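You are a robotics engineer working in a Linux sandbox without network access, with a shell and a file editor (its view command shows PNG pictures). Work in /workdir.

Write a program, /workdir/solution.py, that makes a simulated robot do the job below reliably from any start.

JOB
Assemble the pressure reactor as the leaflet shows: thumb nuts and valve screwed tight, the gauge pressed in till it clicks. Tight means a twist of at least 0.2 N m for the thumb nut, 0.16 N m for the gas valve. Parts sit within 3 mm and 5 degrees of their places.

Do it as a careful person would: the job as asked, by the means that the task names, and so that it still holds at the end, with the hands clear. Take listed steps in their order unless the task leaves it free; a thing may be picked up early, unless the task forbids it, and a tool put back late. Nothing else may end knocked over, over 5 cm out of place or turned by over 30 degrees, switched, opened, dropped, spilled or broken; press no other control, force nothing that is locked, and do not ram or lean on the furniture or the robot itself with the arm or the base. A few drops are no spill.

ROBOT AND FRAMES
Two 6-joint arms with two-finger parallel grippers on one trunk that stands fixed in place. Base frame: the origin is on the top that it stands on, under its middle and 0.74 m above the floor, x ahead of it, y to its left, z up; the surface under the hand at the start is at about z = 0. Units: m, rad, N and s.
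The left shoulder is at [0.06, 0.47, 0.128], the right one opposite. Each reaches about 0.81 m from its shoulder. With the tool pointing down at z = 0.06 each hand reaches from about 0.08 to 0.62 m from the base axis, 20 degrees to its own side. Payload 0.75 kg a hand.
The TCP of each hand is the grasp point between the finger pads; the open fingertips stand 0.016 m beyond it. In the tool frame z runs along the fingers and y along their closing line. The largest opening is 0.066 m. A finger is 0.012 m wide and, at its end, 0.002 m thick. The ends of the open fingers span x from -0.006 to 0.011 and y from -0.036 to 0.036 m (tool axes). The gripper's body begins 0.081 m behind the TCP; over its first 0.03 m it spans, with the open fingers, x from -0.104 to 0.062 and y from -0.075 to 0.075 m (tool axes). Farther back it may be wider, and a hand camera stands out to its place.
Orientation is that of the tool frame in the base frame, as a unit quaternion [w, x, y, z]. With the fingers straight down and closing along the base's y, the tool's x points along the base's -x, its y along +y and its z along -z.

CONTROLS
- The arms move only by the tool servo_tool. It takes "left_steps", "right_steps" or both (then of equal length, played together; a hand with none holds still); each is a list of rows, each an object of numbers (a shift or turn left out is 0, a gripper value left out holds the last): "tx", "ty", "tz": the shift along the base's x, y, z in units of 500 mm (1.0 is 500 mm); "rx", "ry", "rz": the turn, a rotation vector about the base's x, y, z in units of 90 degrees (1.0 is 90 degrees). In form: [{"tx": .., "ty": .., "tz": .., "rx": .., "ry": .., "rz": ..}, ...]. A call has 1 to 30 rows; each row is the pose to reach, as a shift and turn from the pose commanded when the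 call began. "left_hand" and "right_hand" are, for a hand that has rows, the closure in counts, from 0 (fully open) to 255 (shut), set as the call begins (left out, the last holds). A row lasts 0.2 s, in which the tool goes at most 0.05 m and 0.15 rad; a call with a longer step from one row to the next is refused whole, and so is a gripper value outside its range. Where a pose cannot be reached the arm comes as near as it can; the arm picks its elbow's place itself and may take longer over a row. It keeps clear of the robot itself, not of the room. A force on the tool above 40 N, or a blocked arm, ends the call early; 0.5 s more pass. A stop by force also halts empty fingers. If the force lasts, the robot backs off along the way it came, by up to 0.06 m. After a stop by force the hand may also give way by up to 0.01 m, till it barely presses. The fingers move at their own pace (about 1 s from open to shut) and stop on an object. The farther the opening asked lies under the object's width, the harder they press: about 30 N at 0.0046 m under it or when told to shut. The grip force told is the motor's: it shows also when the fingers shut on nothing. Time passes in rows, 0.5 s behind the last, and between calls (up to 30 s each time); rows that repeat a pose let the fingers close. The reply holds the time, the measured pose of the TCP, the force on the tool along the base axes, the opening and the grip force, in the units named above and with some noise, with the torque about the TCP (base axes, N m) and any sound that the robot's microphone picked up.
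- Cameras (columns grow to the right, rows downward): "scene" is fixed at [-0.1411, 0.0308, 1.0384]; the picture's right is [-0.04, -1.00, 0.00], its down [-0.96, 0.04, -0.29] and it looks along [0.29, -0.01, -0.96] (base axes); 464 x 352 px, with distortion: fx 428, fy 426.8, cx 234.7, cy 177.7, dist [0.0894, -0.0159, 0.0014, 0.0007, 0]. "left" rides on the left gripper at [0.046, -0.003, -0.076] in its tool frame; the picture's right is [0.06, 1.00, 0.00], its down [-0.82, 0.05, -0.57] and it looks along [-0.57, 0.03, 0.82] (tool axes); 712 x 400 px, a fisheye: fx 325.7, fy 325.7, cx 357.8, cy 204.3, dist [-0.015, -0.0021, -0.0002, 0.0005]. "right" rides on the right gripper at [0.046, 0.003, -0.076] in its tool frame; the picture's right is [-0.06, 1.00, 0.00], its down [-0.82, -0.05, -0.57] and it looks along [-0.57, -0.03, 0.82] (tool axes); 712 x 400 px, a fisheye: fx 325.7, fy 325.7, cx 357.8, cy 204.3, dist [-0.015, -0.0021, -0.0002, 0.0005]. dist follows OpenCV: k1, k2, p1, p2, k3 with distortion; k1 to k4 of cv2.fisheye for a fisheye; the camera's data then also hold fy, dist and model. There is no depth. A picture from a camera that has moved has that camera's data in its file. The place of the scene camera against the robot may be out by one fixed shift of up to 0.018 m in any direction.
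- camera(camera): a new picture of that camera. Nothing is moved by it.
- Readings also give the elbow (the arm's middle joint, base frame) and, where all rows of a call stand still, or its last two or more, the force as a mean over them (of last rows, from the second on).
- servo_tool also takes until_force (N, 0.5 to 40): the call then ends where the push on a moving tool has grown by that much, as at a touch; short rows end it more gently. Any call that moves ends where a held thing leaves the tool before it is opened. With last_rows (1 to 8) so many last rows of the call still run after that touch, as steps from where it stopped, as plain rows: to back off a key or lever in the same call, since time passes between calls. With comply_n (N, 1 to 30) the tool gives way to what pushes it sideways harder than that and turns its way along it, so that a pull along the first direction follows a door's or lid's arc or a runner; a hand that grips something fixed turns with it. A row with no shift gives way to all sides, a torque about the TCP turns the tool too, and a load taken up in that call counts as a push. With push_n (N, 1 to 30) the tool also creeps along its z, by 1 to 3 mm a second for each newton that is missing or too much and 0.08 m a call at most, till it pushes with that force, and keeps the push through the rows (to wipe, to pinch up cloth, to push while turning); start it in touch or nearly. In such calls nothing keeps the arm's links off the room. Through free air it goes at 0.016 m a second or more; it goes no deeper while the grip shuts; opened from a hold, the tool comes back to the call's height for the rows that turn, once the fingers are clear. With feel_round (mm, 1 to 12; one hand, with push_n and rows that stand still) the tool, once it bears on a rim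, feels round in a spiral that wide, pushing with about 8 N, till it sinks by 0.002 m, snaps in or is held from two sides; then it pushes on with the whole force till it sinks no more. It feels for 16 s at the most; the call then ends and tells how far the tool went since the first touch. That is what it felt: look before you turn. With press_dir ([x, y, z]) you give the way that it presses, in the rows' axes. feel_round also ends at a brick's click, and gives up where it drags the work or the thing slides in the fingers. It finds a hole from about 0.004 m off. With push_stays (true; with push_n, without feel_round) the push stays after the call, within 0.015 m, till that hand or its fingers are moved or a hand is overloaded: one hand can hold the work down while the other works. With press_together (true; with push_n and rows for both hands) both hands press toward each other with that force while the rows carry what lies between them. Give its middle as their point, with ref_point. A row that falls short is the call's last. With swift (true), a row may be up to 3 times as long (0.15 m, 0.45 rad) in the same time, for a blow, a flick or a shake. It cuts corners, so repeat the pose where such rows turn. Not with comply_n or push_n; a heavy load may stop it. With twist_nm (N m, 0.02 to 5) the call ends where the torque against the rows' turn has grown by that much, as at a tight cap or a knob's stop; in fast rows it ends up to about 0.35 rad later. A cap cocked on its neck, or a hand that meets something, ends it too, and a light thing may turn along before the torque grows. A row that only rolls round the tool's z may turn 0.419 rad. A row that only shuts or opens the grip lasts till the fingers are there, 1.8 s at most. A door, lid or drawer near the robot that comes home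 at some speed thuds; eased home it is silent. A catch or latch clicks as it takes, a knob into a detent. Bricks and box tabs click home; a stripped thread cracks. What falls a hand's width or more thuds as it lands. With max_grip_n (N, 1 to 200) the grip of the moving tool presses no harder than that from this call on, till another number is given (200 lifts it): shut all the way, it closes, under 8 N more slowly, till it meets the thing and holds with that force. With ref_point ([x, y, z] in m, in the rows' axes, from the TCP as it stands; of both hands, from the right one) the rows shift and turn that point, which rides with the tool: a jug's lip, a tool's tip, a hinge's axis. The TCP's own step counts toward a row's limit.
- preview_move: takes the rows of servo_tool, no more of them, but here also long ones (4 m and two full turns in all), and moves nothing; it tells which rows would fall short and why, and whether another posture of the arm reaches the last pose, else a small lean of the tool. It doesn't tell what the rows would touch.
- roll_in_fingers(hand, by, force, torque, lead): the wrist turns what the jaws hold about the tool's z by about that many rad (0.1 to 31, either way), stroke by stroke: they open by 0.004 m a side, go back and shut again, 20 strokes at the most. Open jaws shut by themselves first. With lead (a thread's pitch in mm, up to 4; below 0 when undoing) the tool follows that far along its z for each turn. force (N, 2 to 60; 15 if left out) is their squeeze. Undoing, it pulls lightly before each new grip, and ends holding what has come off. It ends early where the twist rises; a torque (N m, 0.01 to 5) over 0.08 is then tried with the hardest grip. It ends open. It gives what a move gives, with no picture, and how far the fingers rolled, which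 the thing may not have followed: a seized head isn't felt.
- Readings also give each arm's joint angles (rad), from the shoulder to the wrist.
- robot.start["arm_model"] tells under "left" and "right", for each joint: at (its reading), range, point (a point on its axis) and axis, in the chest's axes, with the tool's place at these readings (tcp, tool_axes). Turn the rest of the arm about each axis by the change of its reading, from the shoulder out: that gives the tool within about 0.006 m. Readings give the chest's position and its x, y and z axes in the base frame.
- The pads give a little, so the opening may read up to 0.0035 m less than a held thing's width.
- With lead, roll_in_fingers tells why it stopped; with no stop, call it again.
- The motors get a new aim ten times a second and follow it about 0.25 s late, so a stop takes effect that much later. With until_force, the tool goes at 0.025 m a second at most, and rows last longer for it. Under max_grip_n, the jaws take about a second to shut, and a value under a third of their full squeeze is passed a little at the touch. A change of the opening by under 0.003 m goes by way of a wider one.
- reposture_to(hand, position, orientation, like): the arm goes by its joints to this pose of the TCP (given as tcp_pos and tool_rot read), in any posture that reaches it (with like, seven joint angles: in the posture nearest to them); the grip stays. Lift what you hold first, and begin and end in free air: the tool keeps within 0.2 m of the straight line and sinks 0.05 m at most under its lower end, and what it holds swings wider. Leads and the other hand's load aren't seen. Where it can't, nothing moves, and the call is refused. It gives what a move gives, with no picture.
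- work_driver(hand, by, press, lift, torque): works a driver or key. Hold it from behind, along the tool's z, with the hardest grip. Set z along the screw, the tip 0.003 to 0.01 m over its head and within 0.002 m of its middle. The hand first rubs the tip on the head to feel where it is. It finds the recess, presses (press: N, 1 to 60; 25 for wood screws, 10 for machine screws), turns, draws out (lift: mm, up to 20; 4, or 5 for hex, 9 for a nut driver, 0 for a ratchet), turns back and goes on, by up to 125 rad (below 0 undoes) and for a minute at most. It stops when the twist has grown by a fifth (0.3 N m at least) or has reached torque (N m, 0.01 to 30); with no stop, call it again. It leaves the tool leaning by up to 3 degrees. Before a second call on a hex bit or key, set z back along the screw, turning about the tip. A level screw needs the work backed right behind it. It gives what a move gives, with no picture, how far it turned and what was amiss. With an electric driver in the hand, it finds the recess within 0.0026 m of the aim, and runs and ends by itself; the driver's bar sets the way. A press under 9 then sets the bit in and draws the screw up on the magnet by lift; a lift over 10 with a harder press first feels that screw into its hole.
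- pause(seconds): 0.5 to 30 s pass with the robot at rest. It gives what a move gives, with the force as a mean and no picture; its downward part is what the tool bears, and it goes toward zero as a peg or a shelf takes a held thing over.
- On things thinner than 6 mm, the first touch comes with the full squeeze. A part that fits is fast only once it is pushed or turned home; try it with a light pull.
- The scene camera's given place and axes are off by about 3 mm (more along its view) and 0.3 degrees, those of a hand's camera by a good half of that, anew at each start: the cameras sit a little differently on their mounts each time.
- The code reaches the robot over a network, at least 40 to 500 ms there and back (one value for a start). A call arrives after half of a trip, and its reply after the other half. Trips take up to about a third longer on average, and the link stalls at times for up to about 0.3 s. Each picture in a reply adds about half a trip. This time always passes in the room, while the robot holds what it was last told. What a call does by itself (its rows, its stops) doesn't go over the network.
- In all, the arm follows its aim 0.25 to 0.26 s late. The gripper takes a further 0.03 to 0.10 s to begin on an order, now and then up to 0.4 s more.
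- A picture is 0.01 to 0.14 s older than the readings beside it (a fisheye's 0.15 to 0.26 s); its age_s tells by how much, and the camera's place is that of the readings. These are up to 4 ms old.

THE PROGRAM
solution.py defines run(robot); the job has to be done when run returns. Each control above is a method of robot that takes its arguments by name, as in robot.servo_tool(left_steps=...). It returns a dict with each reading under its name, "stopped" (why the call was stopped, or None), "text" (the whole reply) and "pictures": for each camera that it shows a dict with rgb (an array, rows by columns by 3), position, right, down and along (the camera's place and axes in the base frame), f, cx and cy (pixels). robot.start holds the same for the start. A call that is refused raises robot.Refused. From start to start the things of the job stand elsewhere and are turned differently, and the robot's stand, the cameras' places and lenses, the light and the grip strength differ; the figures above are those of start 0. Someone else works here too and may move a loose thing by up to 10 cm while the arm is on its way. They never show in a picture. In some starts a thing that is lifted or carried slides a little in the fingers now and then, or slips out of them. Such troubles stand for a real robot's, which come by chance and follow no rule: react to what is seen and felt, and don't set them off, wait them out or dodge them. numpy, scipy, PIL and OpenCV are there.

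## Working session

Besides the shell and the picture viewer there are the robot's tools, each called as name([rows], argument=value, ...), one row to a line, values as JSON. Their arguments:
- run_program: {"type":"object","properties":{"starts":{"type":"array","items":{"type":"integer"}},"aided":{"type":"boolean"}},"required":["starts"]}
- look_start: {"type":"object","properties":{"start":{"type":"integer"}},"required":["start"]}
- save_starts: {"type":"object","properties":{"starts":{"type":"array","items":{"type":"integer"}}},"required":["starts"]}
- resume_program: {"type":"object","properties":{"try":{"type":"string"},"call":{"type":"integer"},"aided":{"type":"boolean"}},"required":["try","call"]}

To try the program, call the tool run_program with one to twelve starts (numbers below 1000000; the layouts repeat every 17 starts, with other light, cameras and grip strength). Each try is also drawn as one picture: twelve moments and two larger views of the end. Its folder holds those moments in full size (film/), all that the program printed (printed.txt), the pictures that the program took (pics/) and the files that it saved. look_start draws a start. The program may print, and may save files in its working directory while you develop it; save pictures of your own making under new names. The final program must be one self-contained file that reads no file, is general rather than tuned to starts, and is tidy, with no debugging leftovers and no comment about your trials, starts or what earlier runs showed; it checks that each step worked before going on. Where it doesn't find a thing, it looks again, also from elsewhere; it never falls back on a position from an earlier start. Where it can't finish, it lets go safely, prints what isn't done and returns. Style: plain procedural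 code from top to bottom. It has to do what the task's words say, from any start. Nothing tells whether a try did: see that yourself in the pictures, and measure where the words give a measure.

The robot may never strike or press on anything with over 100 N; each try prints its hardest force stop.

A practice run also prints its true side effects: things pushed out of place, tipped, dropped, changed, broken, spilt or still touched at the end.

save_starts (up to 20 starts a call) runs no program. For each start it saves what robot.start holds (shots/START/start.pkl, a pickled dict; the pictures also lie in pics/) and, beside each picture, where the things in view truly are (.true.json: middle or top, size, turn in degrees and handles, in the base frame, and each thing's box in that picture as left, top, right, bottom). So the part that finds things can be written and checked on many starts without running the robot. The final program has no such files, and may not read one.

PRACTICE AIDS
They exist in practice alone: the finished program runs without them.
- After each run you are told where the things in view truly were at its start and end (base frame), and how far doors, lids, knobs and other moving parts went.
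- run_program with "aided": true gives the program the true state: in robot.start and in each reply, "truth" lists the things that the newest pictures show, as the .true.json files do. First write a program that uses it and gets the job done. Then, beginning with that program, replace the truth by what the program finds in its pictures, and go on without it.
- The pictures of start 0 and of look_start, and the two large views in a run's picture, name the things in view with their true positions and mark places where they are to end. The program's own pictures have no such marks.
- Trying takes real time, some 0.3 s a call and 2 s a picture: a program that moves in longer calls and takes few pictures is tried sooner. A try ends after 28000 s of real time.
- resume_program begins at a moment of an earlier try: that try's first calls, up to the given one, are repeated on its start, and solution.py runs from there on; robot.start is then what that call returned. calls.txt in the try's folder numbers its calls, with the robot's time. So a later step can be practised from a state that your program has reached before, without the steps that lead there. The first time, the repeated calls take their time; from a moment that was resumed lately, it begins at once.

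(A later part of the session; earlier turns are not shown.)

```bash
cd /workdir && cat src/f_clear.py src/g_motion.py
```

```text
# ---------------------------------------------------------------- keeping clear

STATE, JOINTS, OPENING = dict(level=0.0), {}, {}
HELD = {h: None for h in HANDS}


def tool(h):
    """Where the tool truly is."""
    return forward(h, bent(h, JOINTS[h]))


def reading(h, T):
    """The joint readings at which the tool truly has the poses T; NaN where the arm can't work."""
    true = q = solve_arm(h, T)
    for _ in range(3):
        q = q + true - bent(h, q)
    usable = ((q > LOW + 0.05) & (q < HIGH - 0.05)).all(-1) & (q[..., 2] > UPPER_BEND + 13 * DEG) & (q[..., 4] > 0.25)
    return np.where(usable[..., None], q, np.nan)


def hand_balls(opening):
    """Spheres (x, y, z and radius, in the tool's frame) that cover the hand, with a margin round its body."""
    z, side, across = grid([15, 11, 6, 0, -8, -18, -30, -45, -60], [-1, 1], [0, 0.5, 1])
    root = np.minimum((16 - z) / 66, 1)
    radius = 1 + 12 * root
    x = (1 - across) * (-6 - 20 * root + radius) + across * (6 + 26 * root - radius)
    fingers = np.c_[x, side * (opening / MM / 2 + radius), z, radius]
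    rail = np.transpose(grid([-13, 11], [-56, -28, 0, 28, 56], [-94], [30]))
    mount = np.transpose(grid([-93, -55], [-12, 12], [-116, -162], [40]))
    rest = [[46, 0, -98, 32], [52, 0, -125, 36], [0, 0, -140, 48], [0, 0, -200, 52]]
    return np.vstack([fingers, rail, mount, rest]) * MM


def load_balls(kind, grasp):
    """Spheres that cover a held thing; grasp is its pose in the tool's frame."""
    balls = []
    for solid in SHAPES[kind]:
        radius = min(solid["half"].min(), 0.012)
        spans = [np.linspace(radius - half, half - radius, int(np.ceil(half / max(radius, 0.007)))) for half in solid["half"]]
        centres = np.transpose(grid(*spans))
        if solid["round"]:
            centres[:, :2] *= np.minimum(1, (solid["half"][0] - radius) / (norm(centres[:, :2]) + 1e-9))[:, None]
        balls.append(np.c_[apply(grasp @ solid["pose"], centres), np.full(len(centres), radius)])
    return np.vstack(balls)


def carried(h):
    """Spheres over the hand as it is, with what it holds."""
    balls = hand_balls(OPENING[h])
    return balls if HELD[h] is None else np.vstack([balls, load_balls(HELD[h]["kind"], HELD[h]["grasp"])])


def surroundings(h=None, without=()):
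    """The solids in the room; for a hand also the other arm, but not its own load."""
    things = [thing for thing in THINGS.values() if not any(thing is skipped for skipped in (*without, HELD.get(h)))]
    shapes = [POLE, solids_of(things), *FURNITURE.values()]
    if h:
        other = OTHER[h]
        shapes += [placed(hand_shape(OPENING[other]), tool(other)), arm_shape(other, bent(other, JOINTS[other]))]
    return joined(*shapes)


def room(h, q, balls, solids):
    """For each posture, the least gap between the arm and the solids or the bench, up to 3 cm."""
    waist, elbow, wrist, T = links(h, bent(h, np.nan_to_num(q)))
    arm = [elbow + share * (end - elbow) for end, shares in ((wrist, (0, 0.2, 0.4, 0.6, 0.8)), (waist, (0.25, 0.5))) for share in shares]
    centres = np.concatenate([apply(T, balls[:, :3]), np.stack(arm, 1)[..., :3, 3]], 1)
    radii = np.tile(np.r_[balls[:, 3], np.full(len(arm), 0.05)], (len(q), 1))
    gaps, squares = centres[..., 2] - radii - STATE["level"], norm(centres) ** 2
    for solid in solids[:, None]:
        p = solid["pose"][0, :3, 3]
        near = squares - 2 * (centres.reshape(-1, 3) @ p).reshape(gaps.shape) + p @ p < (norm(solid["half"][0]) + radii + 0.03) ** 2
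        if near.any():
            gaps[near] = np.minimum(gaps[near], distance(solid, centres[near]) - radii[near])
    return np.where(np.isnan(q).any(1), -1, np.minimum(gaps.min(1), 0.03))


def between(h, stops, step=0.035):
    """Postures along straight joint moves through the stops, at most a step apart and a matching turn."""
    path = [stops[0]]
    for start, end in zip(stops, stops[1:]):
        T = forward(h, np.linspace(start, end, 9))
        ways = difference(T[1:], T[:-1])
        rows = int(8 * max(norm(ways[:, :3]).max() / 3.1, norm(ways[:, 3:]).max()) / step) + 1
        path.append(np.linspace(start, end, rows + 1)[1:])
    return np.vstack(path)


def escapes(h, q):
    """Postures by which the hand can leave a place: rising by the shoulder, or backing along its fingers."""
    backward = reading(h, forward(h, bent(h, q)) @ pose(p=np.outer([-0.05, -0.11], Z)))
    lifted = q - np.outer([0, 0.12, 0.3, 0.55], np.eye(6)[1])
    return [stop for stop in (*lifted[:2], backward[0], lifted[2], backward[1], lifted[3]) if not np.isnan(stop).any()]


def routes(h, start, goal):
    """Ways from one posture to another: direct, by the escapes at both ends, and by random detours."""
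    first, last = escapes(h, start), escapes(h, goal)
    for i, j in sorted(zip(*grid(range(len(first)), range(len(last)))), key=sum):
        yield [start, first[i], last[j], goal]
    random = np.random.default_rng(0)
    for _ in range(50):
        detour = (start + goal) / 2 + random.normal([0, -0.3, 0, 0, 0, 0], [0.3, 0.3, 0.3, 0.4, 0.3, 1.0])
        detour = np.clip(detour, np.maximum(LOW + 0.1, [-9, -9, 0.5, -9, 0.3, -9]), HIGH - 0.1)
        yield [start, random.choice(first), detour, random.choice(last), goal]


def route(h, goal):
    """A path to a posture that keeps 25 mm clear, less only near its ends; None if there is none."""
    start, balls, solids = JOINTS[h], carried(h), surroundings(h)
    at_ends = room(h, np.array([start, goal]), balls, solids)
    ends = forward(h, np.array([start, goal]))[:, :3, 3]
    for stops in routes(h, start, goal):
        path = between(h, stops)
        fine = np.vstack([path, (path[1:] + path[:-1]) / 2])
        away = norm(forward(h, fine)[:, None, :3, 3] - ends)
        if (room(h, fine, balls, solids) > np.minimum((at_ends + 0.15 * away).min(1) - 2 * MM, 0.025)).all():
            return path
    return None


# ---------------------------------------------------------------- moving the arms

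COMMAND, REACHED, BIAS, WAY = {}, {}, {}, {}
IN_STEP = set()
ROW_NAMES, ROW_UNITS = ("rx", "ry", "rz", "tx", "ty", "tz"), np.repeat([np.pi / 2, 0.5], 3)


class Setback(Exception):
    """A step didn't work: the robot looks at how things stand and tries again."""


def joints_for(h, q, T):
    """Joint readings, refined by a finer reading of the tool's pose."""
    F, weights = forward(h, q), np.repeat([1 / 0.0006, 1 / 0.0001], 3)
    A = np.vstack([jacobian(h, q, F[:3, 3]) * weights[:, None], np.eye(6) / 0.001])
    return q + np.linalg.lstsq(A, np.r_[difference(T, F) * weights, np.zeros(6)], rcond=None)[0]


def take_readings(reply):
    STATE["reply"] = reply
    for h in HANDS:
        T = pose(Rotation.from_quat(np.roll(reply[h + "_tool_rot"], -1)).as_matrix(), reply[h + "_tcp_pos"])
        JOINTS[h], OPENING[h] = joints_for(h, np.delete(reply[h + "_joint angles"], 2), T), reply[h + "_opening"]
        if HELD[h]:
            HELD[h]["pose"] = tool(h) @ HELD[h]["grasp"]


def call(control, **arguments):
    try:
        reply = getattr(STATE["robot"], control)(**arguments)
    except STATE["robot"].Refused as refusal:
        IN_STEP.clear()
        raise Setback(f"{control} was refused: {refusal}")
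    take_readings(reply)
    STATE["clicked"] = STATE.get("clicked") or "click" in reply["text"]
    return reply


def friction(h, q):
    """How far each joint lags behind its aim while it moves."""
    return (np.array([0.18, 0.3, 0.42, 0.2, 0.22, 0.18]) + np.abs(weight_torque(h, q)) * [0, 0.125, 0, 0, 0, 0]) * DEG


def droop(h, q):
    return weight_torque(h, q) * [0, 0.23, 0.1, 0, 0, 0] * DEG


def get_in_step(h):
    """Commands the posture that the arm has, so that the pose that rows start from is known exactly."""
    q = JOINTS[h] - droop(h, JOINTS[h])
    T = forward(h, q)
    call("reposture_to", hand=h, position=T[:3, 3].tolist(), like=np.insert(q, 2, 0).tolist(),
         orientation=np.roll(Rotation.from_matrix(T[:3, :3]).as_quat(), 1).tolist())
    COMMAND[h], REACHED[h], BIAS[h], WAY[h] = q, JOINTS[h], np.zeros(6), np.zeros(6)
    IN_STEP.add(h)


def send(h, aims, **options):
    """Plays joint aims as rows. Tells whether they all ran."""
    rows = difference(forward(h, np.array(aims)), forward(h, COMMAND[h])) / ROW_UNITS
    reply = call("servo_tool", **{h + "_steps": [dict(zip(ROW_NAMES, row)) for row in rows.tolist()]}, **options)
    cut_short = bool(reply["stopped"]) or "out of reach" in reply["text"]
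    COMMAND[h], REACHED[h] = JOINTS[h] if cut_short else aims[-1], JOINTS[h]
    if cut_short:
        IN_STEP.clear()
    if "left the tool" in str(reply["stopped"]):
        raise Setback("a part slipped out of the fingers")
    return not cut_short


def drive(h, path, touching=False, **options):
    """Leads the joints along a path of readings, aiming past it by the lag that friction and weight cause."""
    start = last = JOINTS[h]
    lead = np.clip(COMMAND[h] - start + droop(h, start) - BIAS[h], -friction(h, start), friction(h, start))
    aims = []
    for q in path:
        lead = np.where(np.abs(q - last) > 0.04 * DEG, np.sign(q - last) * friction(h, q), lead)
        aims.append(q + lead - droop(h, q) + BIAS[h])
        last = q
    aims, WAY[h] = between(h, [COMMAND[h], *aims], 0.047)[1:], lead / friction(h, last)
    if not all(send(h, aims[k:k + 30], **options) for k in range(0, len(aims), 30)):
        return False
    if not touching:
        q, limit = JOINTS[h], friction(h, JOINTS[h])
        lag = COMMAND[h] - q + droop(h, q) - BIAS[h]
        went = (q - start) * np.sign(lead) > 0.15 * DEG
        BIAS[h] = 0.85 * BIAS[h] + np.where(went, 0.45 * (lag - lead), 0.5 * (lag - 0.9 * np.clip(lag, -limit, limit)))
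        if np.abs(BIAS[h]).max() > 2.5 * DEG:
            IN_STEP.discard(h)
            return False
    return True


def travel(h, goal, **options):
    """Takes the arm through free air to a posture."""
    for _ in range(2):
        if h not in IN_STEP:
            get_in_step(h)
        path = None if np.isnan(goal).any() else route(h, goal)
        if path is None:
            raise Setback(f"the {h} arm has no free way")
        if drive(h, [path[:2].mean(0), *path[1:], goal], **options):
            return
    raise Setback(f"the {h} arm was held up on its way")


def along(h, T, step):
    """Postures along the straight line from the tool's pose to another."""
    start, way = tool(h), difference(T, tool(h))
    rows = int(max(norm(way[3:]) / step, norm(way[:3]) / 0.08)) + 1
    path = reading(h, np.array([nudged(start, way * (k + 1) / rows, start[:3, 3]) for k in range(rows)]))
    if np.isnan(path).any():
        raise Setback(f"the {h} arm is at the end of its reach")
    return path


def glide(h, T, step=0.01, **options):
    return drive(h, along(h, T, step), **options)


def miss_at(h, T, point):
    """The turn, and the shift of a point on the tool, that are left to a pose."""
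    return difference(T @ shift(point), tool(h) @ shift(point))


def nudge(h, T, point=(0, 0, 0), step=5 * MM):
    """One short step toward a pose, aimed for a point on the tool. Joints that needn't turn are eased, so that they stay."""
    q, miss, weights = JOINTS[h], miss_at(h, T, point), np.repeat([1 / (0.5 * DEG), 1 / (0.15 * MM)], 3)
    miss = np.r_[0.5 * miss[:3], 0.6 * miss[3:5], np.clip(0.8 * miss[5], -step, step)]
    A, drag = jacobian(h, bent(h, q), (tool(h) @ shift(point))[:3, 3]) * weights[:, None], friction(h, q)
    change, least = np.zeros(6), np.array([0.03, 0.03, 0.06, 0.1, 0.06, 0.3]) * DEG
    for _ in range(3):
        reluctance = np.where(change * WAY[h] < 0, drag / (0.35 * DEG) ** 2, 1 / (3 * DEG))
        change = np.linalg.lstsq(np.vstack([A, np.diag(reluctance)]), np.r_[miss * weights, np.zeros(6)], rcond=None)[0]
    way = np.where(np.abs(change) > least, np.sign(change), 0.5 * WAY[h])
    aim = COMMAND[h] + q - REACHED[h] + change + 0.7 * (way - WAY[h]) * drag
    WAY[h] = way
    if not send(h, between(h, [COMMAND[h], aim], 0.047)[1:]):
        raise Setback(f"the {h} hand met something")


def settle(h, T, across=1 * MM, height=1.5 * MM, point=(0, 0, 0)):
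    """Brings the tool to a pose near by, with corrections till it is within the bounds."""
    if norm(miss_at(h, T, point)[3:]) > 6 * MM and not glide(h, T):
        raise Setback(f"the {h} hand met something")
    for _ in range(5):
        miss = miss_at(h, T, point)
        if norm(miss[3:5]) < across and abs(miss[5]) < height and norm(miss[:3]) < 1.5 * DEG:
            return
        nudge(h, T, point)


def eased(h):
    """The aim at which no joint is pressed to turn either way."""
    WAY[h] = np.zeros(6)
    return JOINTS[h] - droop(h, JOINTS[h]) + BIAS[h]


def ease_off(h):
    send(h, between(h, [COMMAND[h], eased(h)], 0.047)[1:])


def jaws(h, opening):
    """The option that sets the fingers to an opening."""
    return {h + "_hand": int(np.clip((0.066 - opening) / 0.000262, 0, 255))}


def set_fingers(h, opening):
    send(h, [COMMAND[h]], **jaws(h, opening))


def poised(position, heading, slope=66 * DEG):
    """Tool poses whose camera looks along a heading and down by a slope; at 66 degrees the fingers point down."""
    return pose(p=position) @ turn(2, heading) @ turn(1, slope - 66 * DEG) @ DOWN


def park(h):
    """Takes a hand up and aside, out of the other's way."""
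    side = -SIGN[h]
    if norm(tool(h)[:3, 3] - [0.17, side * 0.31, 0.27]) > 0.02:
        travel(h, reading(h, poised([0.17, side * 0.31, 0.27], -side * 30 * DEG)))
    if not HELD[h] and OPENING[h] < 0.06:
        set_fingers(h, 0.066)


def make_way(h):
    """Parks the other hand, and this one before it if it is in the way."""
    try:
        park(OTHER[h])
    except Setback:
        park(h)
        park(OTHER[h])
```

```bash
cd /workdir && cat src/h_look.py src/i_stock.py src/j_plan.py
```

```text
# ---------------------------------------------------------------- taking pictures

# Where the left hand stands for the survey (x, y, z), and its camera's heading and slope; the right one mirrors it.
SURVEY = [(0.20, 0.21, 0.21, 100, 100), (0.16, 0.10, 0.24, 65, 50), (0.29, 0.33, 0.25, 45, 100), (0.30, 0.07, 0.23, 5, 80),
          (0.14, 0.15, 0.24, -30, 50), (0.16, 0.35, 0.22, -25, 55), (0.32, 0.36, 0.24, -70, 60), (0.27, 0.35, 0.22, -105, 50),
          (0.36, 0.26, 0.24, -150, 60), (0.34, 0.09, 0.23, -185, 95)]


def place_of(picture):
    """The camera's pose as the robot reads it."""
    u, _, v = np.linalg.svd(np.c_[picture["right"], picture["down"], picture["along"]])
    return pose(u @ v, picture["position"])


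def align(view):
    """Sets a view's joints and pose from the camera's place at the moment of the picture."""
    h = view["hand"]
    view["q"][h] = joints_for(h, view["q"][h], view["read"] @ inverse(MOUNT[h]))
    view["pose"] = camera_pose(h, view["q"][h])
    return view


def photograph(h):
    picture = STATE["robot"].camera(camera=h)["pictures"][h]
    LENS[h] = dict({key: picture[key] for key in ("f", "fy", "cx", "cy", "dist")}, size=picture["rgb"].shape[1::-1])
    view = dict(hand=h, rgb=np.ascontiguousarray(picture["rgb"]), read=place_of(picture), q=dict(JOINTS), opening=dict(OPENING))
    return align(view) if h in MOUNT else view


def sweep(h):
    """Pictures of one hand's side of the bench."""
    side, views = -SIGN[h], []
    make_way(h)
    for x, y, z, heading, slope in SURVEY:
        try:
            travel(h, reading(h, poised([x, side * y, z], side * heading * DEG, slope * DEG)), **jaws(h, 4 * MM))
        except Setback:
            continue
        views.append(photograph(h))
    return views


def survey():
    """Looks over the whole bench with both hands, and learns the arms' errors and the light from the pictures."""
    FURNITURE["unseen"] = block((120, 700), (-700, 700), (0, 160), BLACK, edges=False)
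    views = []
    for h in HANDS:
        own = sweep(h)
        if len(own) < len(SURVEY) / 2:
            raise Setback(f"the {h} hand couldn't look round")
        mounts = np.array([inverse(forward(h, view["q"][h])) @ view["read"] for view in own])
        MOUNT[h] = pose(Rotation.from_matrix(mounts[:, :3, :3]).mean().as_matrix(), mounts[:, :3, 3].mean(0))
        views += map(align, own)
    del FURNITURE["unseen"]
    calibrate(views)
    balance(views)
    return views


def viewpoint(h, points, solids, distances, slopes, taken):
    """The posture from which a camera best sees points, unlike the views already taken; None if there is none."""
    centre = points.mean(0)
    far, heading, slope = grid(distances, np.arange(0, 360, 15) * DEG, np.array(slopes) * DEG)
    T = poised(np.zeros(3), heading, slope)
    gaze = T[:, :3, :3] @ turn(1, -24 * DEG)[:3, 2]
    eyes = centre - far[:, None] * gaze
    T[:, :3, 3] = eyes - T[:, :3, :3] @ MOUNT[h][:3, 3]
    q = reading(h, T)
    merit = -2 * far - 0.04 * norm(np.nan_to_num(q) - JOINTS[h])
    for view in taken:
        merit -= 0.9 * (gaze @ unit(centre - view["pose"][:3, 3])) ** 4
    free = np.flatnonzero(room(h, q, carried(h), surroundings(h)) > 0.024)
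    for k in free:
        merit[k] += (cast(solids, eyes[k], unit(points - eyes[k]))[0] > norm(points - eyes[k]) - 5 * MM).mean()
    return next((q[k] for k in free[np.argsort(-merit[free])][:5] if route(h, q[k]) is not None), None)


def look_at(h, points, solids, distances, slopes, taken=()):
    """A picture of points past the solids, as a list that is empty where the arm has no place to stand."""
    if OPENING[h] < 0.06:
        set_fingers(h, 0.066)
    goal = viewpoint(h, points, solids, distances, slopes, taken)
    if goal is None:
        return []
    travel(h, goal)
    return [photograph(h)]


def points_of(thing):
    return apply(thing["pose"], inner_points(thing["kind"])[::3])


# ---------------------------------------------------------------- taking stock

NUTS = ("first nut", "second nut", "third nut", "fourth nut")
PARTS = ("head", "gasket", "liner", "lid", *NUTS, "valve", "gauge")
SUPPORTS = dict(board=(0,), head=(0.02, 0.012, 0), gasket=(0.026, 0.012, 0))
BENCH_BOX = np.array([[-0.06, -0.48, 0], [0.6, 0.54, 0.106]])


def kind_of(name):
    return name.split()[-1]


def find_parts(names, views, box, supports=None):
    """Looks for parts in a box of space, and notes those that it finds."""
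    field = gather(views, *box, 4 * MM, joined(POLE, solids_of(THINGS.values())))
    for name in names:
        kind = kind_of(name)
        thing = find(kind, field, supports or SUPPORTS.get(kind, (0, 0.012)))
        if thing:
            THINGS[name] = thing
            if kind == "gasket" and abs(thing["pose"][2, 3] - 0.026) < 0.007:
                THINGS.setdefault("stand", body("stand", thing["pose"]))


def take_stock(views):
    """Finds the reactor, what stands round it and the parts."""
    THINGS.clear()
    field = gather(views, (0.1, -0.6, 0), (0.7, 0.4, 0.125), 8 * MM, POLE)
    for kind in ("reactor", "leaflet"):
        thing = find(kind, field, [0])
        if thing is None:
            raise Setback(f"the {kind} wasn't found")
        THINGS[kind] = thing
    find_parts(("first board", "second board", *PARTS), views, BENCH_BOX)
    feet = np.array([lowest(solids_of([thing])) for thing in THINGS.values()])
    STATE["level"] = np.median(feet[np.argsort(np.abs(feet))[:7]])
    STATE["reactor"] = THINGS["reactor"]["pose"]
    behind, beside = THINGS["leaflet"]["pose"][0, 3], THINGS["reactor"]["pose"][1, 3]
    FURNITURE["wall"] = block((0, 200), (-900, 900), (0, 900), WHITE, shift(behind + 0.13, 0, 0), False)
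    FURNITURE["equipment"] = joined(*[block((160, 900), ends, (0, 210), WHITE, shift(0, beside, 0), False)
                                      for ends in ((-900, -440), (580, 900))])


def search_round(name, place):
    """Looks for a part near the place where it was last, from several sides."""
    ring = apply(turn(2, np.arange(8) * 45 * DEG), np.array([[0.04, 0, 0.02], [0.1, 0, 0.02]])).reshape(-1, 3) + [*place[:2], 0]
    FURNITURE["unseen"] = block((-150, 150), (-150, 150), (0, 90), BLACK, shift(*place[:2], 0), False)
    views = []
    for h in sorted(HANDS, key=lambda h: norm(SHOULDER[h] - place)):
        make_way(h)
        for _ in range(3):
            views += look_at(h, ring, solids_of(THINGS.values()), (0.25, 0.31), (45, 60, 75), views)
        find_parts([name], views, (np.r_[place[:2] - 0.16, 0], np.r_[place[:2] + 0.16, 0.106]))
        if name in THINGS:
            break
    del FURNITURE["unseen"]
    axis = THINGS["reactor"]["pose"][:2, 3]
    if name not in THINGS and norm(place[:2] - axis) < 0.15:
        find_parts([name], views, (np.r_[axis - 0.08, 0.1], np.r_[axis + 0.08, 0.24]), (0.112, 0.127, 0.14))


def search(name):
    """Finds a part that isn't where it was thought to be: first near there, then all over the bench."""
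    if name in THINGS:
        search_round(name, middle(THINGS.pop(name)))
    if name not in THINGS:
        find_parts([name], [view for h in HANDS for view in sweep(h)], BENCH_BOX)
    if name not in THINGS:
        raise Setback(f"the {name} wasn't found")


# ---------------------------------------------------------------- choosing grasps

GRASP = np.dtype([("hand", "U5"), ("tool", float, (4, 4)), ("width", float), ("opening", float), ("cost", float)])


def grasps(kind, frame, width, depth, cost=0.0, azimuths=range(0, 360, 15)):
    """Grasps across a feature whose axis is the frame's z, with the fingertips by depth past its middle (in mm).
    Each comes with the fingers well open, and at a higher cost narrow and shallow for cramped places."""
    pitch, azimuth = grid(np.arange(-168, 181, 12), azimuths)
    found, fingers = [], hand_balls(width * MM)
    for play, reach, extra in ((8, depth, 0), (4.5, 0.6 * depth, 0.3)):
        tools = frame @ turn(2, azimuth * DEG) @ turn(1, pitch * DEG) @ DOWN @ shift(0, 0, (reach - 16) * MM)
        tools = tools[(distance(SHAPES[kind], apply(tools, fingers[:, :3])) - fingers[:, 3]).min(1) > -1.2 * MM]
        found += [(h, T, width * MM, min(width + 2 * play, 66) * MM, cost + extra + 1.2 * slant)
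                  for h in HANDS for T, slant in zip(tools, tilt(tools @ DOWN))]
    return np.array(found, GRASP)


GRASPS = {
    "liner": grasps("liner", shift(0, 0, 0.077), 44, 11), "lid": grasps("lid", shift(0, 0, 0.011), 44, 4),
    "gasket": grasps("gasket", shift(0, 0, 0.003), 58, 6), "head": grasps("head", shift(0, 0, 0.0175), 52, 5),
    "nut": np.r_[grasps("nut", shift(0, 0, 0.025), 25.2, 7), grasps("nut", shift(0, 0, 0.009), 16, 5, 0.5)],
    "valve": np.r_[grasps("valve", shift(0, 0, 0.033), 25.2, 8, 0, (0, 180)), grasps("valve", shift(0, 0, 0.052), 18, 5, 0.3)],
    "gauge": np.r_[grasps("gauge", shift(0, 0, 0.05), 21.6, 8, 0, (90, 270)),
                   grasps("gauge", shift(0, 0, 0.05) @ SIDEWAYS, 49.6, 6, 0.3)],
}
# Heights of a part's foot over the reactor's: where it first touches, where it is let go, and where it ends.
HEIGHTS = {"liner": (0.112, 0.056, 0.032), "lid": (0.123, 0.118, 0.117), "gasket": (0.132, 0.12, 0.112),
           "head": (0.14, 0.118, 0.118), "nut": (0.14, 0.134, 0.1265), "valve": (0.16, 0.154, 0.149),
           "gauge": (0.209, 0.196, 0.196)}
SEATS = {name: STUDS[NUTS.index(name)] if name in NUTS else np.eye(4) for name in PARTS}
ANY_HEADING = attitudes([0], range(0, 360, 15))
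HEADINGS = dict(head=attitudes([0], range(0, 360, 90)), gauge=attitudes([0], [180]))
LYING = attitudes([90], [0], range(0, 360, 30))
RESTING = dict(nut=np.vstack([attitudes([0, 180], [0]), LYING]), liner=np.vstack([attitudes([0], [0]), LYING]),
               valve=np.vstack([attitudes([0], [0]), LYING[3::3]]), lid=attitudes([0, 180], [0]),
               gauge=np.vstack([LYING[::6], attitudes([65], [0], [90, 270])]))


def seat_of(name):
    """The foot of the upright line on which a part belongs."""
    return THINGS["reactor"]["pose"] @ SEATS[name]


def goals_of(name):
    """The poses at which a part may be let go on the reactor, and how far over them it is brought first."""
    touch, release, _ = HEIGHTS[kind_of(name)]
    return seat_of(name) @ shift(release * Z) @ HEADINGS.get(name, ANY_HEADING), max(touch, 0.13) + 0.03 - release


def reserve(q):
    """How far postures are from the joints' limits and from stretched ones: 1 is ample, 0 or less too near."""
    limits = np.minimum(q - LOW, HIGH - q).min(-1) - 0.15
    least = np.min([limits / 0.3, (q[..., 2] - UPPER_BEND - 17 * DEG) / (15 * DEG), (q[..., 4] - 0.35) / 0.25], 0)
    return np.minimum(np.nan_to_num(least), 1)


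def ease(poses, options, solids, rise, play=None):
    """For each pose of a part and each grasp: the room and reach for coming to it and rising from it, up to 2, or -inf."""
    tools, scores = poses[:, None] @ options["tool"], np.full((len(poses), len(options)), -np.inf)
    openings = options["opening"] if play is None else options["width"] + play
    for h, opening in set(zip(options["hand"], openings)):
        where = np.nonzero((options["hand"] == h) & (openings == opening) & (reserve(solve_arm(h, tools)) > 0))
        T = tools[where]
        q = reading(h, np.array([T, T @ shift(0, 0, -0.02), T @ shift(0, 0, -0.045), shift(rise * Z) @ T]))
        reach = reserve(q).min(0)
        gap = np.where(reach > 0, 0.008, 0)
        for postures in q[:3]:
            able = gap > 1.5 * MM
            gap[able] = np.minimum(gap[able], room(h, postures[able], hand_balls(opening), solids))
        scores[where] = np.where(gap > 1.5 * MM, gap / 0.008 + reach, -np.inf)
    return scores


def placings(name, options, others):
    """For each grasp, how well it serves to put a part on the reactor."""
    goals, rise = goals_of(name)
    if name in HEADINGS:
        return ease(goals, options, others, rise, 9 * MM).max(0)
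    traits = np.c_[options["hand"] == "left", options["width"], options["tool"][:, 2]].round(4) + 0.0
    _, first, alike = np.unique(traits, axis=0, return_index=True, return_inverse=True)
    return ease(goals, options[first], others, rise, 9 * MM).max(0)[alike]


def free_spots(thing, others):
    """Places on the bench that are well clear of everything else, those near the middle first."""
    spots = np.transpose(grid(np.arange(0.08, 0.44, 0.02), np.arange(-0.34, 0.35, 0.02), [STATE["level"]]))
    size = 0.8 * norm(points_of(thing) - middle(thing)).max()
    gaps = np.min([distance(others, spots + height * Z) for height in (0.006, 0.05, 0.11)], 0) - size
    merit, chosen = np.where(gaps > 0.012, 4 * np.minimum(gaps, 0.07) - norm(spots - [0.2, 0, 0]), -np.inf), []
    while len(chosen) < 7 and np.isfinite(merit.max()):
        chosen.append(spots[merit.argmax()])
        merit[norm(spots - chosen[-1]) < 0.07] = -np.inf
    return np.reshape(chosen, (-1, 3))


def shortlist(rest, goals, options, scores):
    """For each place on the bench, the four grasps that promise most by their scores and the arms' reach alone."""
    balls, promise = hand_balls(options["width"].min() + 9 * MM), np.full((len(goals), len(options)), -np.inf)
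    above = (apply(rest @ options["tool"], balls[:, :3])[..., 2] - balls[:, 3]).min(1) > 1.5 * MM
    for h in HANDS:
        able = above & np.isfinite(scores) & (options["hand"] == h)
        reach = reserve(solve_arm(h, shift(0, 0, 0.03) @ goals[:, None] @ options["tool"][able]))
        promise[:, able] = np.where(reach > 0, reach + scores[able], -np.inf)
    best = np.argsort(-promise, 1)[:, :4]
    return best, promise.max(1)


def relay(thing, options, picks, places, others):
    """The grasp and the place on the bench by which a part gets nearest to being put on the reactor, and their score."""
    kind, spots, ideas = thing["kind"], free_spots(thing, others), []
    for T in RESTING.get(kind, [np.eye(4)]):
        rest = resting(kind, T)
        goals = (pose(p=spots)[:, None] @ ANY_HEADING @ rest).reshape(-1, 4, 4)
        (first, there), (second, onward) = (shortlist(rest, goals, options, scores) for scores in (picks, places - options["cost"]))
        order = np.argsort(-np.minimum(there, 2) - np.maximum(onward, -3))
        ideas += [(goals[k], first[k], second[k]) for k in order[:60:4] if np.isfinite(there[k])]
    best = (-np.inf, None, None)
    for goal, first, second in ideas:
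        there = np.minimum(picks[first] + ease(goal[None], options[first], others, 0.04)[0], 2.5)
        onward = (places - options["cost"])[second] + ease(goal[None], options[second], others, 0.05)[0]
        score = min(there.max(), onward.max()) if np.isfinite(onward.max()) else there.max() - 9 + (goal[2, 2] > thing["pose"][2, 2] + 0.3)
        if score > best[0]:
            best = (score, options[first[there.argmax()]], goal)
    return best


def plan(name):
    """A grasp for a part, and a place on the bench if it has to be put down and taken anew on its way."""
    thing = THINGS[name]
    options, others = GRASPS[thing["kind"]], surroundings(without=[thing])
    picks = ease(thing["pose"][None], options, surroundings(), 0.05)[0]
    places = placings(name, options, others)
    direct = picks + places - options["cost"] - thing.get("failures", 0) * np.random.default_rng().random(len(options))
    score, grasp, goal = (-np.inf, None, None) if direct.max() > 1.2 else relay(thing, options, picks - options["cost"] / 3, places, others)
    if score - 0.7 > direct.max():
        return grasp, goal
    if not np.isfinite(direct.max()):
        raise Setback(f"the {name} can't be grasped where it is")
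    return options[direct.argmax()], None
```

```bash
cd /workdir && cat src/k_handle.py src/l_screw.py src/m_main.py
```

```text
# ---------------------------------------------------------------- picking and placing

SEATED, BARE_REACTOR = {}, SHAPES["reactor"]
MASS = dict(head=0.7, valve=0.12, liner=0.08, gauge=0.08)
PLAY = 9 * MM


def all_but(*things):
    return [other for other in THINGS.values() if not any(other is thing for thing in things)]


def confirm(thing, views):
    """Corrects a resting thing's pose by new pictures; a setback if they don't show it there."""
    trial = body(thing["kind"], thing["pose"], resting_doubt(thing["pose"], 4 * MM))
    fit([trial], views, [4, 3, 2.5, 2, 1.5, 1.2, 1.2, 1.2], all_but(thing))
    if trial["match"] < 0.42:
        thing["lost"] = True
        raise Setback(f"the {thing['kind']} isn't where it was")
    thing["pose"] = trial["pose"]


def grip(h, width):
    """Shuts the fingers; tells whether they hold something that wide."""
    set_fingers(h, 0)
    return -5 * MM < OPENING[h] - width < 4 * MM


def back_off(h, far=0.045):
    """Draws the hand back along its fingers, or as much of that as the arm can."""
    for share in (1, 0.6, 0.3):
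        T = tool(h) @ shift(0, 0, -share * far)
        if not np.isnan(reading(h, T)).any():
            return glide(h, T, touching=True)
    return False


def let_go(h):
    if HELD[h]:
        HELD[h].pop("grasp")
    HELD[h], LOAD[h] = None, 0.0
    set_fingers(h, OPENING[h] + PLAY + 2 * MM)
    back_off(h)


def pick(name, grasp):
    """Looks at a part, takes it with a grasp and lifts it."""
    thing, h = THINGS[name], str(grasp["hand"])
    make_way(h)
    before = grasp["tool"] @ shift(0, 0, -0.045)
    coming = dict(pose=thing["pose"] @ before @ MOUNT[h])
    views = look_at(h, points_of(thing), solids_of(all_but(thing)), (0.16, 0.2, 0.25), (35, 50, 65), [coming])
    if views:
        confirm(thing, views)
    travel(h, reading(h, thing["pose"] @ before), **jaws(h, grasp["opening"]))
    confirm(thing, views + [photograph(h)])
    settle(h, thing["pose"] @ before, 2 * MM, 4 * MM)
    T = thing["pose"] @ grasp["tool"]
    settle(h, T, 1 * MM, 1 * MM)
    if norm(tool(h)[:3, 3] - T[:3, 3]) > 3 * MM or not grip(h, grasp["width"]):
        set_fingers(h, grasp["opening"])
        back_off(h)
        thing.update(lost=True, failures=thing.get("failures", 0) + 1)
        raise Setback(f"the fingers missed the {name}")
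    offset = (inverse(tool(h)) @ T)[:3, 3] * [1, 0, 1]
    thing.update(grasp=shift(offset) @ inverse(grasp["tool"]), width=OPENING[h], origin=thing["pose"])
    HELD[h], LOAD[h] = thing, MASS.get(thing["kind"], 0.0)
    glide(h, shift(0.05 * Z) @ tool(h), touching=True)
    check_hold(h)


def check_hold(h):
    if OPENING[h] < HELD[h]["width"] - 6 * MM:
        raise Setback(f"the {HELD[h]['kind']} slipped out")


def holding(h, T):
    """The tool's pose at which the thing in the hand has a pose."""
    return T @ inverse(HELD[h]["grasp"])


def put_down(h, goal):
    """Sets the thing in the hand on the bench."""
    thing = HELD[h]
    travel(h, reading(h, holding(h, shift(0.04 * Z) @ goal)))
    check_hold(h)
    thing["doubt"] = [0.06] * 3 + [2 * MM] * 3
    fit([thing], [photograph(h)], [3, 2, 1.5, 1.2], all_but(thing))
    thing["grasp"] = inverse(tool(h)) @ thing["pose"]
    settle(h, holding(h, shift(6 * MM * Z) @ goal), 2 * MM, 3 * MM)
    glide(h, holding(h, shift(-2.5 * MM * Z) @ goal), 3 * MM, touching=True)
    thing["pose"] = goal
    let_go(h)


def set_seated(name, T):
    """Makes a part, at a pose relative to its seat, one with the reactor's shape; None takes it off again."""
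    THINGS.pop(name, None)
    if T is None:
        THINGS[name] = body(kind_of(name), seat_of(name) @ SEATED.pop(name))
    else:
        SEATED[name] = T
    SHAPES["reactor"] = joined(BARE_REACTOR, *[placed(SHAPES[kind_of(part)], SEATS[part] @ place) for part, place in SEATED.items()])


def side_views(h, name, count):
    """Pictures that the other hand takes of a part's seat, from the side; with a count of 0, one from where it is."""
    helper, views = OTHER[h], []
    line = apply(seat_of(name), np.outer(HEIGHTS[kind_of(name)][0] + np.arange(-8, 26, 4) * MM, Z))
    for _ in range(count):
        views += look_at(helper, line, surroundings(helper, [THINGS.get(name)]), (0.17, 0.21, 0.26), (6, 16, 28), views)
    return [dict(view, doubt=[0.007] * 3 + [3 * MM] * 3, drift=forward(h, bent(h, view["q"][h])) @ inverse(tool(h)))
            for view in views or [photograph(helper)]]


def fit_reactor(views):
    """Finds the reactor's pose as the arm that took the last picture has it, and the other camera's places."""
    reactor = THINGS["reactor"]
    reactor.update(pose=STATE["reactor"], doubt=[0.006, 0.006, 0.012] + [3 * MM] * 3)
    fit([reactor], views, [5, 4, 3, 2.5, 2, 1.5], all_but(reactor))
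    if reactor["match"] < 0.35 or norm(difference(reactor["pose"], STATE["reactor"])[3:]) > 10 * MM:
        reactor["pose"] = STATE["reactor"]
        raise Setback("the reactor doesn't show well enough")


def measure(h, name, count):
    """Finds how the part in the hand and the reactor lie to each other."""
    reactor, part = THINGS["reactor"], HELD[h]
    views = side_views(h, name, count) + [photograph(h)]
    check_hold(h)
    fit_reactor(views)
    part["doubt"] = [0.07] * 3 + [3 * MM] * 3
    fit([part], [dict(view, doubt=None) for view in views], [5, 4, 3, 2.5, 2, 2], all_but(part))
    fit([reactor, part], views, [2, 1.5, 1.2, 1.2], all_but(reactor, part))
    if part["match"] < 0.35:
        raise Setback(f"the {name} doesn't sit well in the fingers")
    part["grasp"] = inverse(tool(h)) @ part["pose"]


def height_of(thing):
    return (inverse(THINGS["reactor"]["pose"]) @ thing["pose"])[2, 3]


def bring(h, name):
    """Carries the part in the hand over its seat. Gives the heading that it is to have there."""
    part, (goals, rise) = HELD[h], goals_of(name)
    option = np.array([(h, inverse(part["grasp"]), part["width"], 0, 0)], GRASP)
    over = reading(h, holding(h, shift(rise * Z) @ goals))
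    scores = ease(goals, option, surroundings(without=[part]), rise, PLAY)[:, 0] - 0.03 * norm(np.nan_to_num(over) - JOINTS[h])
    best = np.argmax(scores)
    if not np.isfinite(scores[best]):
        raise Setback(f"the {name} can't be put in as it is held")
    travel(h, over[best])
    check_hold(h)
    return HEADINGS.get(name, ANY_HEADING)[best]


def lower(h, line, height, patience=7 * MM):
    """Lowers the part in the hand along a line in short steps, to a height or till it has stood fast for a while."""
    part, stalled = HELD[h], 0
    while height_of(part) > height + 0.7 * MM and stalled < patience and not STATE["clicked"]:
        before = height_of(part)
        nudge(h, holding(h, line @ shift((before - 5 * MM) * Z)), part["grasp"][:3, 3], 2 * MM)
        check_hold(h)
        stalled = max(0, stalled + 2 * MM - 1.2 * (before - height_of(part)))


def insert(h, name):
    """Leads the part in the hand onto its seat with light touches, looking between them, and lowers it."""
    part, (touch, release, _) = HELD[h], HEIGHTS[kind_of(name)]
    heading = bring(h, name)

    def hover(height):
        settle(h, holding(h, seat_of(name) @ heading @ shift(height * Z)), 1.5 * MM, 2.5 * MM, part["grasp"][:3, 3])

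    hover(touch + 16 * MM)
    measure(h, name, 2)
    for attempt in range(10):
        hover(touch + 7 * MM)
        measure(h, name, 2 * (attempt == 5))
        line = seat_of(name) @ shift(*turn(2, 2.4 * attempt)[:3, 0] * 0.6 * MM * np.sqrt(max(attempt - 1, 0))) @ heading
        STATE["clicked"] = False
        lower(h, line, touch - 5 * MM)
        if height_of(part) < touch - 3.5 * MM:
            if height_of(part) > release + 10 * MM:
                glide(h, shift((release + 4 * MM - height_of(part)) * Z) @ tool(h), 4 * MM, touching=True)
            if name == "gauge":
                lower(h, line, release - 4 * MM, 22 * MM)
            else:
                lower(h, line, release, 5 * MM)
            if STATE["clicked"] if name == "gauge" else height_of(part) < release + 3 * MM:
                return ease_off(h)
        glide(h, shift((touch + 10 * MM - height_of(part)) * Z) @ tool(h), 4 * MM, touching=True)
    raise Setback(f"the {name} didn't go in")


def inspect(h, name, heights):
    """Looks at a part that should be on its seat, best at the first of the heights. Gives its pose relative to the seat."""
    heading = turn(2, yaw(inverse(seat_of(name)) @ THINGS[name]["pose"]))
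    views = side_views(h, name, 0) + [photograph(h)]
    set_seated(name, shift(heights[0] * Z) @ heading)
    try:
        fit_reactor(views)
    finally:
        set_seated(name, None)
    part = THINGS[name]
    trials = [body(part["kind"], seat_of(name) @ shift(height * Z) @ heading, [0.04, 0.04, 0.1] + [2 * MM] * 3) for height in heights]
    for trial in trials:
        fit([trial], [dict(view, doubt=None) for view in views], [3, 2.5, 2, 1.5, 1.2, 1.2], all_but(part))
    best = max(trials, key=lambda trial: trial["match"] + 0.05 * (trial is trials[0]))
    if best["match"] < 0.35:
        part["lost"] = True
        raise Setback(f"the {name} doesn't show on its seat")
    part["pose"] = best["pose"]
    return inverse(seat_of(name)) @ best["pose"]


def fetch(name):
    """Gets a part into a hand that can put it on the reactor, by way of the bench if need be. Gives that hand."""
    for _ in range(4):
        if THINGS.get(name, dict(lost=True)).get("lost"):
            search(name)
        grasp, stopover = plan(name)
        pick(name, grasp)
        if stopover is None:
            return str(grasp["hand"])
        put_down(str(grasp["hand"]), stopover)
    raise Setback(f"the {name} couldn't be turned the right way")


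def put_on(name):
    """Puts a part on the reactor, lets go and checks that it sits there."""
    touch, release, end = HEIGHTS[kind_of(name)]
    rest = release if kind_of(name) in ("nut", "valve") else end
    h = next((h for h in HANDS if HELD[h]), None) or fetch(name)
    insert(h, name)
    let_go(h)
    T = inspect(h, name, [rest, *{release, touch} - {rest}])
    crown = -lowest(placed(SHAPES[kind_of(name)], DOWN)) * Z
    miss = apply(T, crown[None])[0] - crown - rest * Z
    if abs(miss[2]) > 2.5 * MM or (rest == end and (norm(miss[:2]) > 3 * MM or tilt(T) > 5 * DEG)) or tilt(T) > 15 * DEG:
        raise Setback(f"the {name} doesn't sit right")
    set_seated(name, shift(rest * Z) @ turn(2, yaw(T)))


# ---------------------------------------------------------------- screwing

# For turning a part: the fingertips' height, how far it surely runs free, and the step from there on (rad).
THREADS = dict(nut=(0.148, 36.6, 0.3), valve=(0.181, 18.0, 0.1))
TURNED = {name: 0.0 for name in PARTS}
FULL_ROLL, FINE_ROLL, PITCH, KNOB = 2.7, 0.1, 1.25 * MM, 25.2 * MM
SNUG, TIGHT = 0.075, 0.27


def upright(h, tips):
    """The posture with the fingertips at a place, and the tool as near to upright as the arm's reach allows."""
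    outward = tips - SHOULDER[h]
    leans = turn(2, np.arctan2(outward[1], outward[0])) @ turn(1, -np.arange(0, 14, 0.5) * DEG)
    q = reading(h, shift(tips) @ leans @ DOWN @ shift(0, 0, -0.016))
    return q[np.argmax(q[:, 2] > UPPER_BEND + 19 * DEG)]


def rolled(h, q, roll):
    """The tool's pose in a posture, with the wrist at a roll, counted clockwise."""
    return forward(h, bent(h, np.r_[q[:5], SIGN[h] * roll]))


def roll_of(h):
    return SIGN[h] * JOINTS[h][5]


def spin(h, angle, drop=0.0, **options):
    """Rolls the wrist, with the other joints eased but for a light push down."""
    start = eased(h)
    start[:5] += np.linalg.lstsq(jacobian(h, start, tool(h)[:3, 3])[:, :5], np.r_[np.zeros(5), -drop], rcond=None)[0]
    start[5] = COMMAND[h][5]
    rolls = np.linspace(0, SIGN[h] * angle, int(abs(angle) / 0.38) + 2)[1:]
    if not send(h, [*between(h, [COMMAND[h], start], 0.047)[1:], *start + np.outer(rolls, np.eye(6)[5])], **options):
        raise Setback(f"the {h} wrist was held up")


def twist_felt(h):
    """The torque with which the work resists a clockwise turn."""
    return -np.dot(STATE["reply"][h + "_wrist_torque"], forward(h, JOINTS[h])[:3, 2])


def first_roll(h, name, q):
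    """The roll at which a stroke begins: far back, and for the valve square to its flats."""
    if name != "valve":
        return -FULL_ROLL
    ahead = yaw(rolled(h, q, -FULL_ROLL) @ DOWN) - yaw(seat_of(name) @ SEATED[name])
    return -FULL_ROLL + ahead % np.pi


def stroke(h, name, torque):
    """Turns the part between the fingers as far as the wrist goes, or till it resists with the torque. Tells if it did."""
    (_, free, near), step, centre = THREADS[kind_of(name)], FINE_ROLL, tool(h)[:2, 3]
    while roll_of(h) < FULL_ROLL - 0.05 and norm(tool(h)[:2, 3] - centre) < 4 * MM:
        before = roll_of(h)
        spin(h, min(step, FULL_ROLL - before), 3 * MM, twist_nm=0.6)
        felt, gone = twist_felt(h), roll_of(h) - before
        TURNED[name] += gone
        height = max(SEATED[name][2, 3] - PITCH * gone / (2 * np.pi), HEIGHTS[kind_of(name)][2])
        set_seated(name, shift(height * Z) @ turn(2, yaw(SEATED[name]) - gone))
        if felt > (torque if TURNED[name] > free else TIGHT):
            return True
        step = FINE_ROLL if felt > 0.15 else max(free - TURNED[name], near if felt < SNUG else FINE_ROLL)
    return False


def screw(name, torque):
    """Turns a nut or the valve down, stroke by stroke, till it resists with the torque. Gives the hand that did it."""
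    height, clear = shift(THREADS[kind_of(name)][0] * Z), 0.036 * Z
    tips = (seat_of(name) @ height)[:3, 3]
    h = min(HANDS, key=lambda h: norm(SHOULDER[h] - tips))
    make_way(h)
    q = upright(h, tips + clear)
    travel(h, np.r_[q[:5], SIGN[h] * first_roll(h, name, q)], **jaws(h, KNOB + 16 * MM))
    fit_reactor([photograph(h)])
    tips = (seat_of(name) @ height)[:3, 3]
    try:
        for _ in range(16):
            q = upright(h, tips)
            settle(h, rolled(h, q, roll_of(h)), 1.2 * MM, 1.5 * MM, 0.016 * Z)
            if not grip(h, KNOB):
                raise Setback(f"the fingers missed the {name}")
            tight = stroke(h, name, torque)
            tips[:2] += np.clip(0.5 * ((tool(h) @ shift(0.016 * Z))[:2, 3] - tips[:2]), -0.5 * MM, 0.5 * MM)
            ease_off(h)
            set_fingers(h, KNOB + 16 * MM)
            if tight:
                return h
            if name == "valve":
                glide(h, rolled(h, upright(h, tips + 0.02 * Z), roll_of(h)))
            spin(h, first_roll(h, name, q) - roll_of(h))
        raise Setback(f"the {name} doesn't get tight")
    finally:
        if OPENING[h] < KNOB + 10 * MM:
            ease_off(h)
            set_fingers(h, KNOB + 16 * MM)
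        glide(h, rolled(h, upright(h, tips + clear), roll_of(h)), touching=True)


def screw_down(name, torque):
    """Screws a part to its seat, and looks whether it has gone all the way."""
    h, (_, release, end) = screw(name, torque), HEIGHTS[kind_of(name)]
    assumed = SEATED[name]
    set_seated(name, None)
    try:
        T = inspect(h, name, [end, release])
    finally:
        set_seated(name, assumed)
    if T[2, 3] > end + 3 * MM:
        raise Setback(f"the {name} stands too high")


def tighten_nuts():
    """Goes round the nuts crosswise till none gives way any more, for each one that is drawn up slackens the others."""
    for rounds in range(6):
        before = dict(TURNED)
        for name in NUTS:
            screw(name, TIGHT)
        if rounds and max(TURNED[name] - before[name] for name in NUTS) < 0.35 + 0.1 * rounds:
            return
    raise Setback("the nuts keep giving way")


# ---------------------------------------------------------------- the job

def get_ready():
    take_stock(survey())


def clear_hands():
    for h in HANDS:
        make_way(h)


def empty_hands(always):
    """Opens a hand that has lost its part, and lays down a part that has slid in the fingers (or always)."""
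    FURNITURE.pop("unseen", None)
    call("pause", seconds=1)
    for h, thing in HELD.items():
        if thing and OPENING[h] < 3 * MM:
            thing["lost"] = True
            let_go(h)
        elif thing and (always or abs(OPENING[h] - thing["width"]) > 3 * MM):
            put_down(h, thing["origin"])


def attempt(step, *arguments):
    """Does a step, and after a setback does it again from the state that things are in. Tells whether it worked."""
    for tries in range(8):
        try:
            if tries:
                empty_hands(tries % 2 == 0)
            step(*arguments)
            return True
        except Setback as setback:
            print(f"Setback: {setback}.")
    return False


def run(robot):
    STATE["robot"] = robot
    take_readings(robot.start)
    steps = [("finding the parts", get_ready)]
    steps += [(f"putting on the {name}", put_on, name) for name in ("liner", "lid", "gasket", "head", *NUTS)]
    steps += [(f"screwing the {name} to {torque} N m", screw, name, torque) for torque in (0.08, 0.17, 0.26) for name in NUTS]
    steps += [("putting on the valve", put_on, "valve"), ("screwing the valve down", screw, "valve", 0.08),
              ("tightening the valve", screw, "valve", 0.21), ("pressing in the gauge", put_on, "gauge")]
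    while steps and attempt(*steps[0][1:]):
        steps.pop(0)
    if steps:
        attempt(empty_hands, True)
    attempt(clear_hands)
    print("Not done: " + "; ".join(step[0] for step in steps) + "." if steps else "The reactor is assembled.")
```

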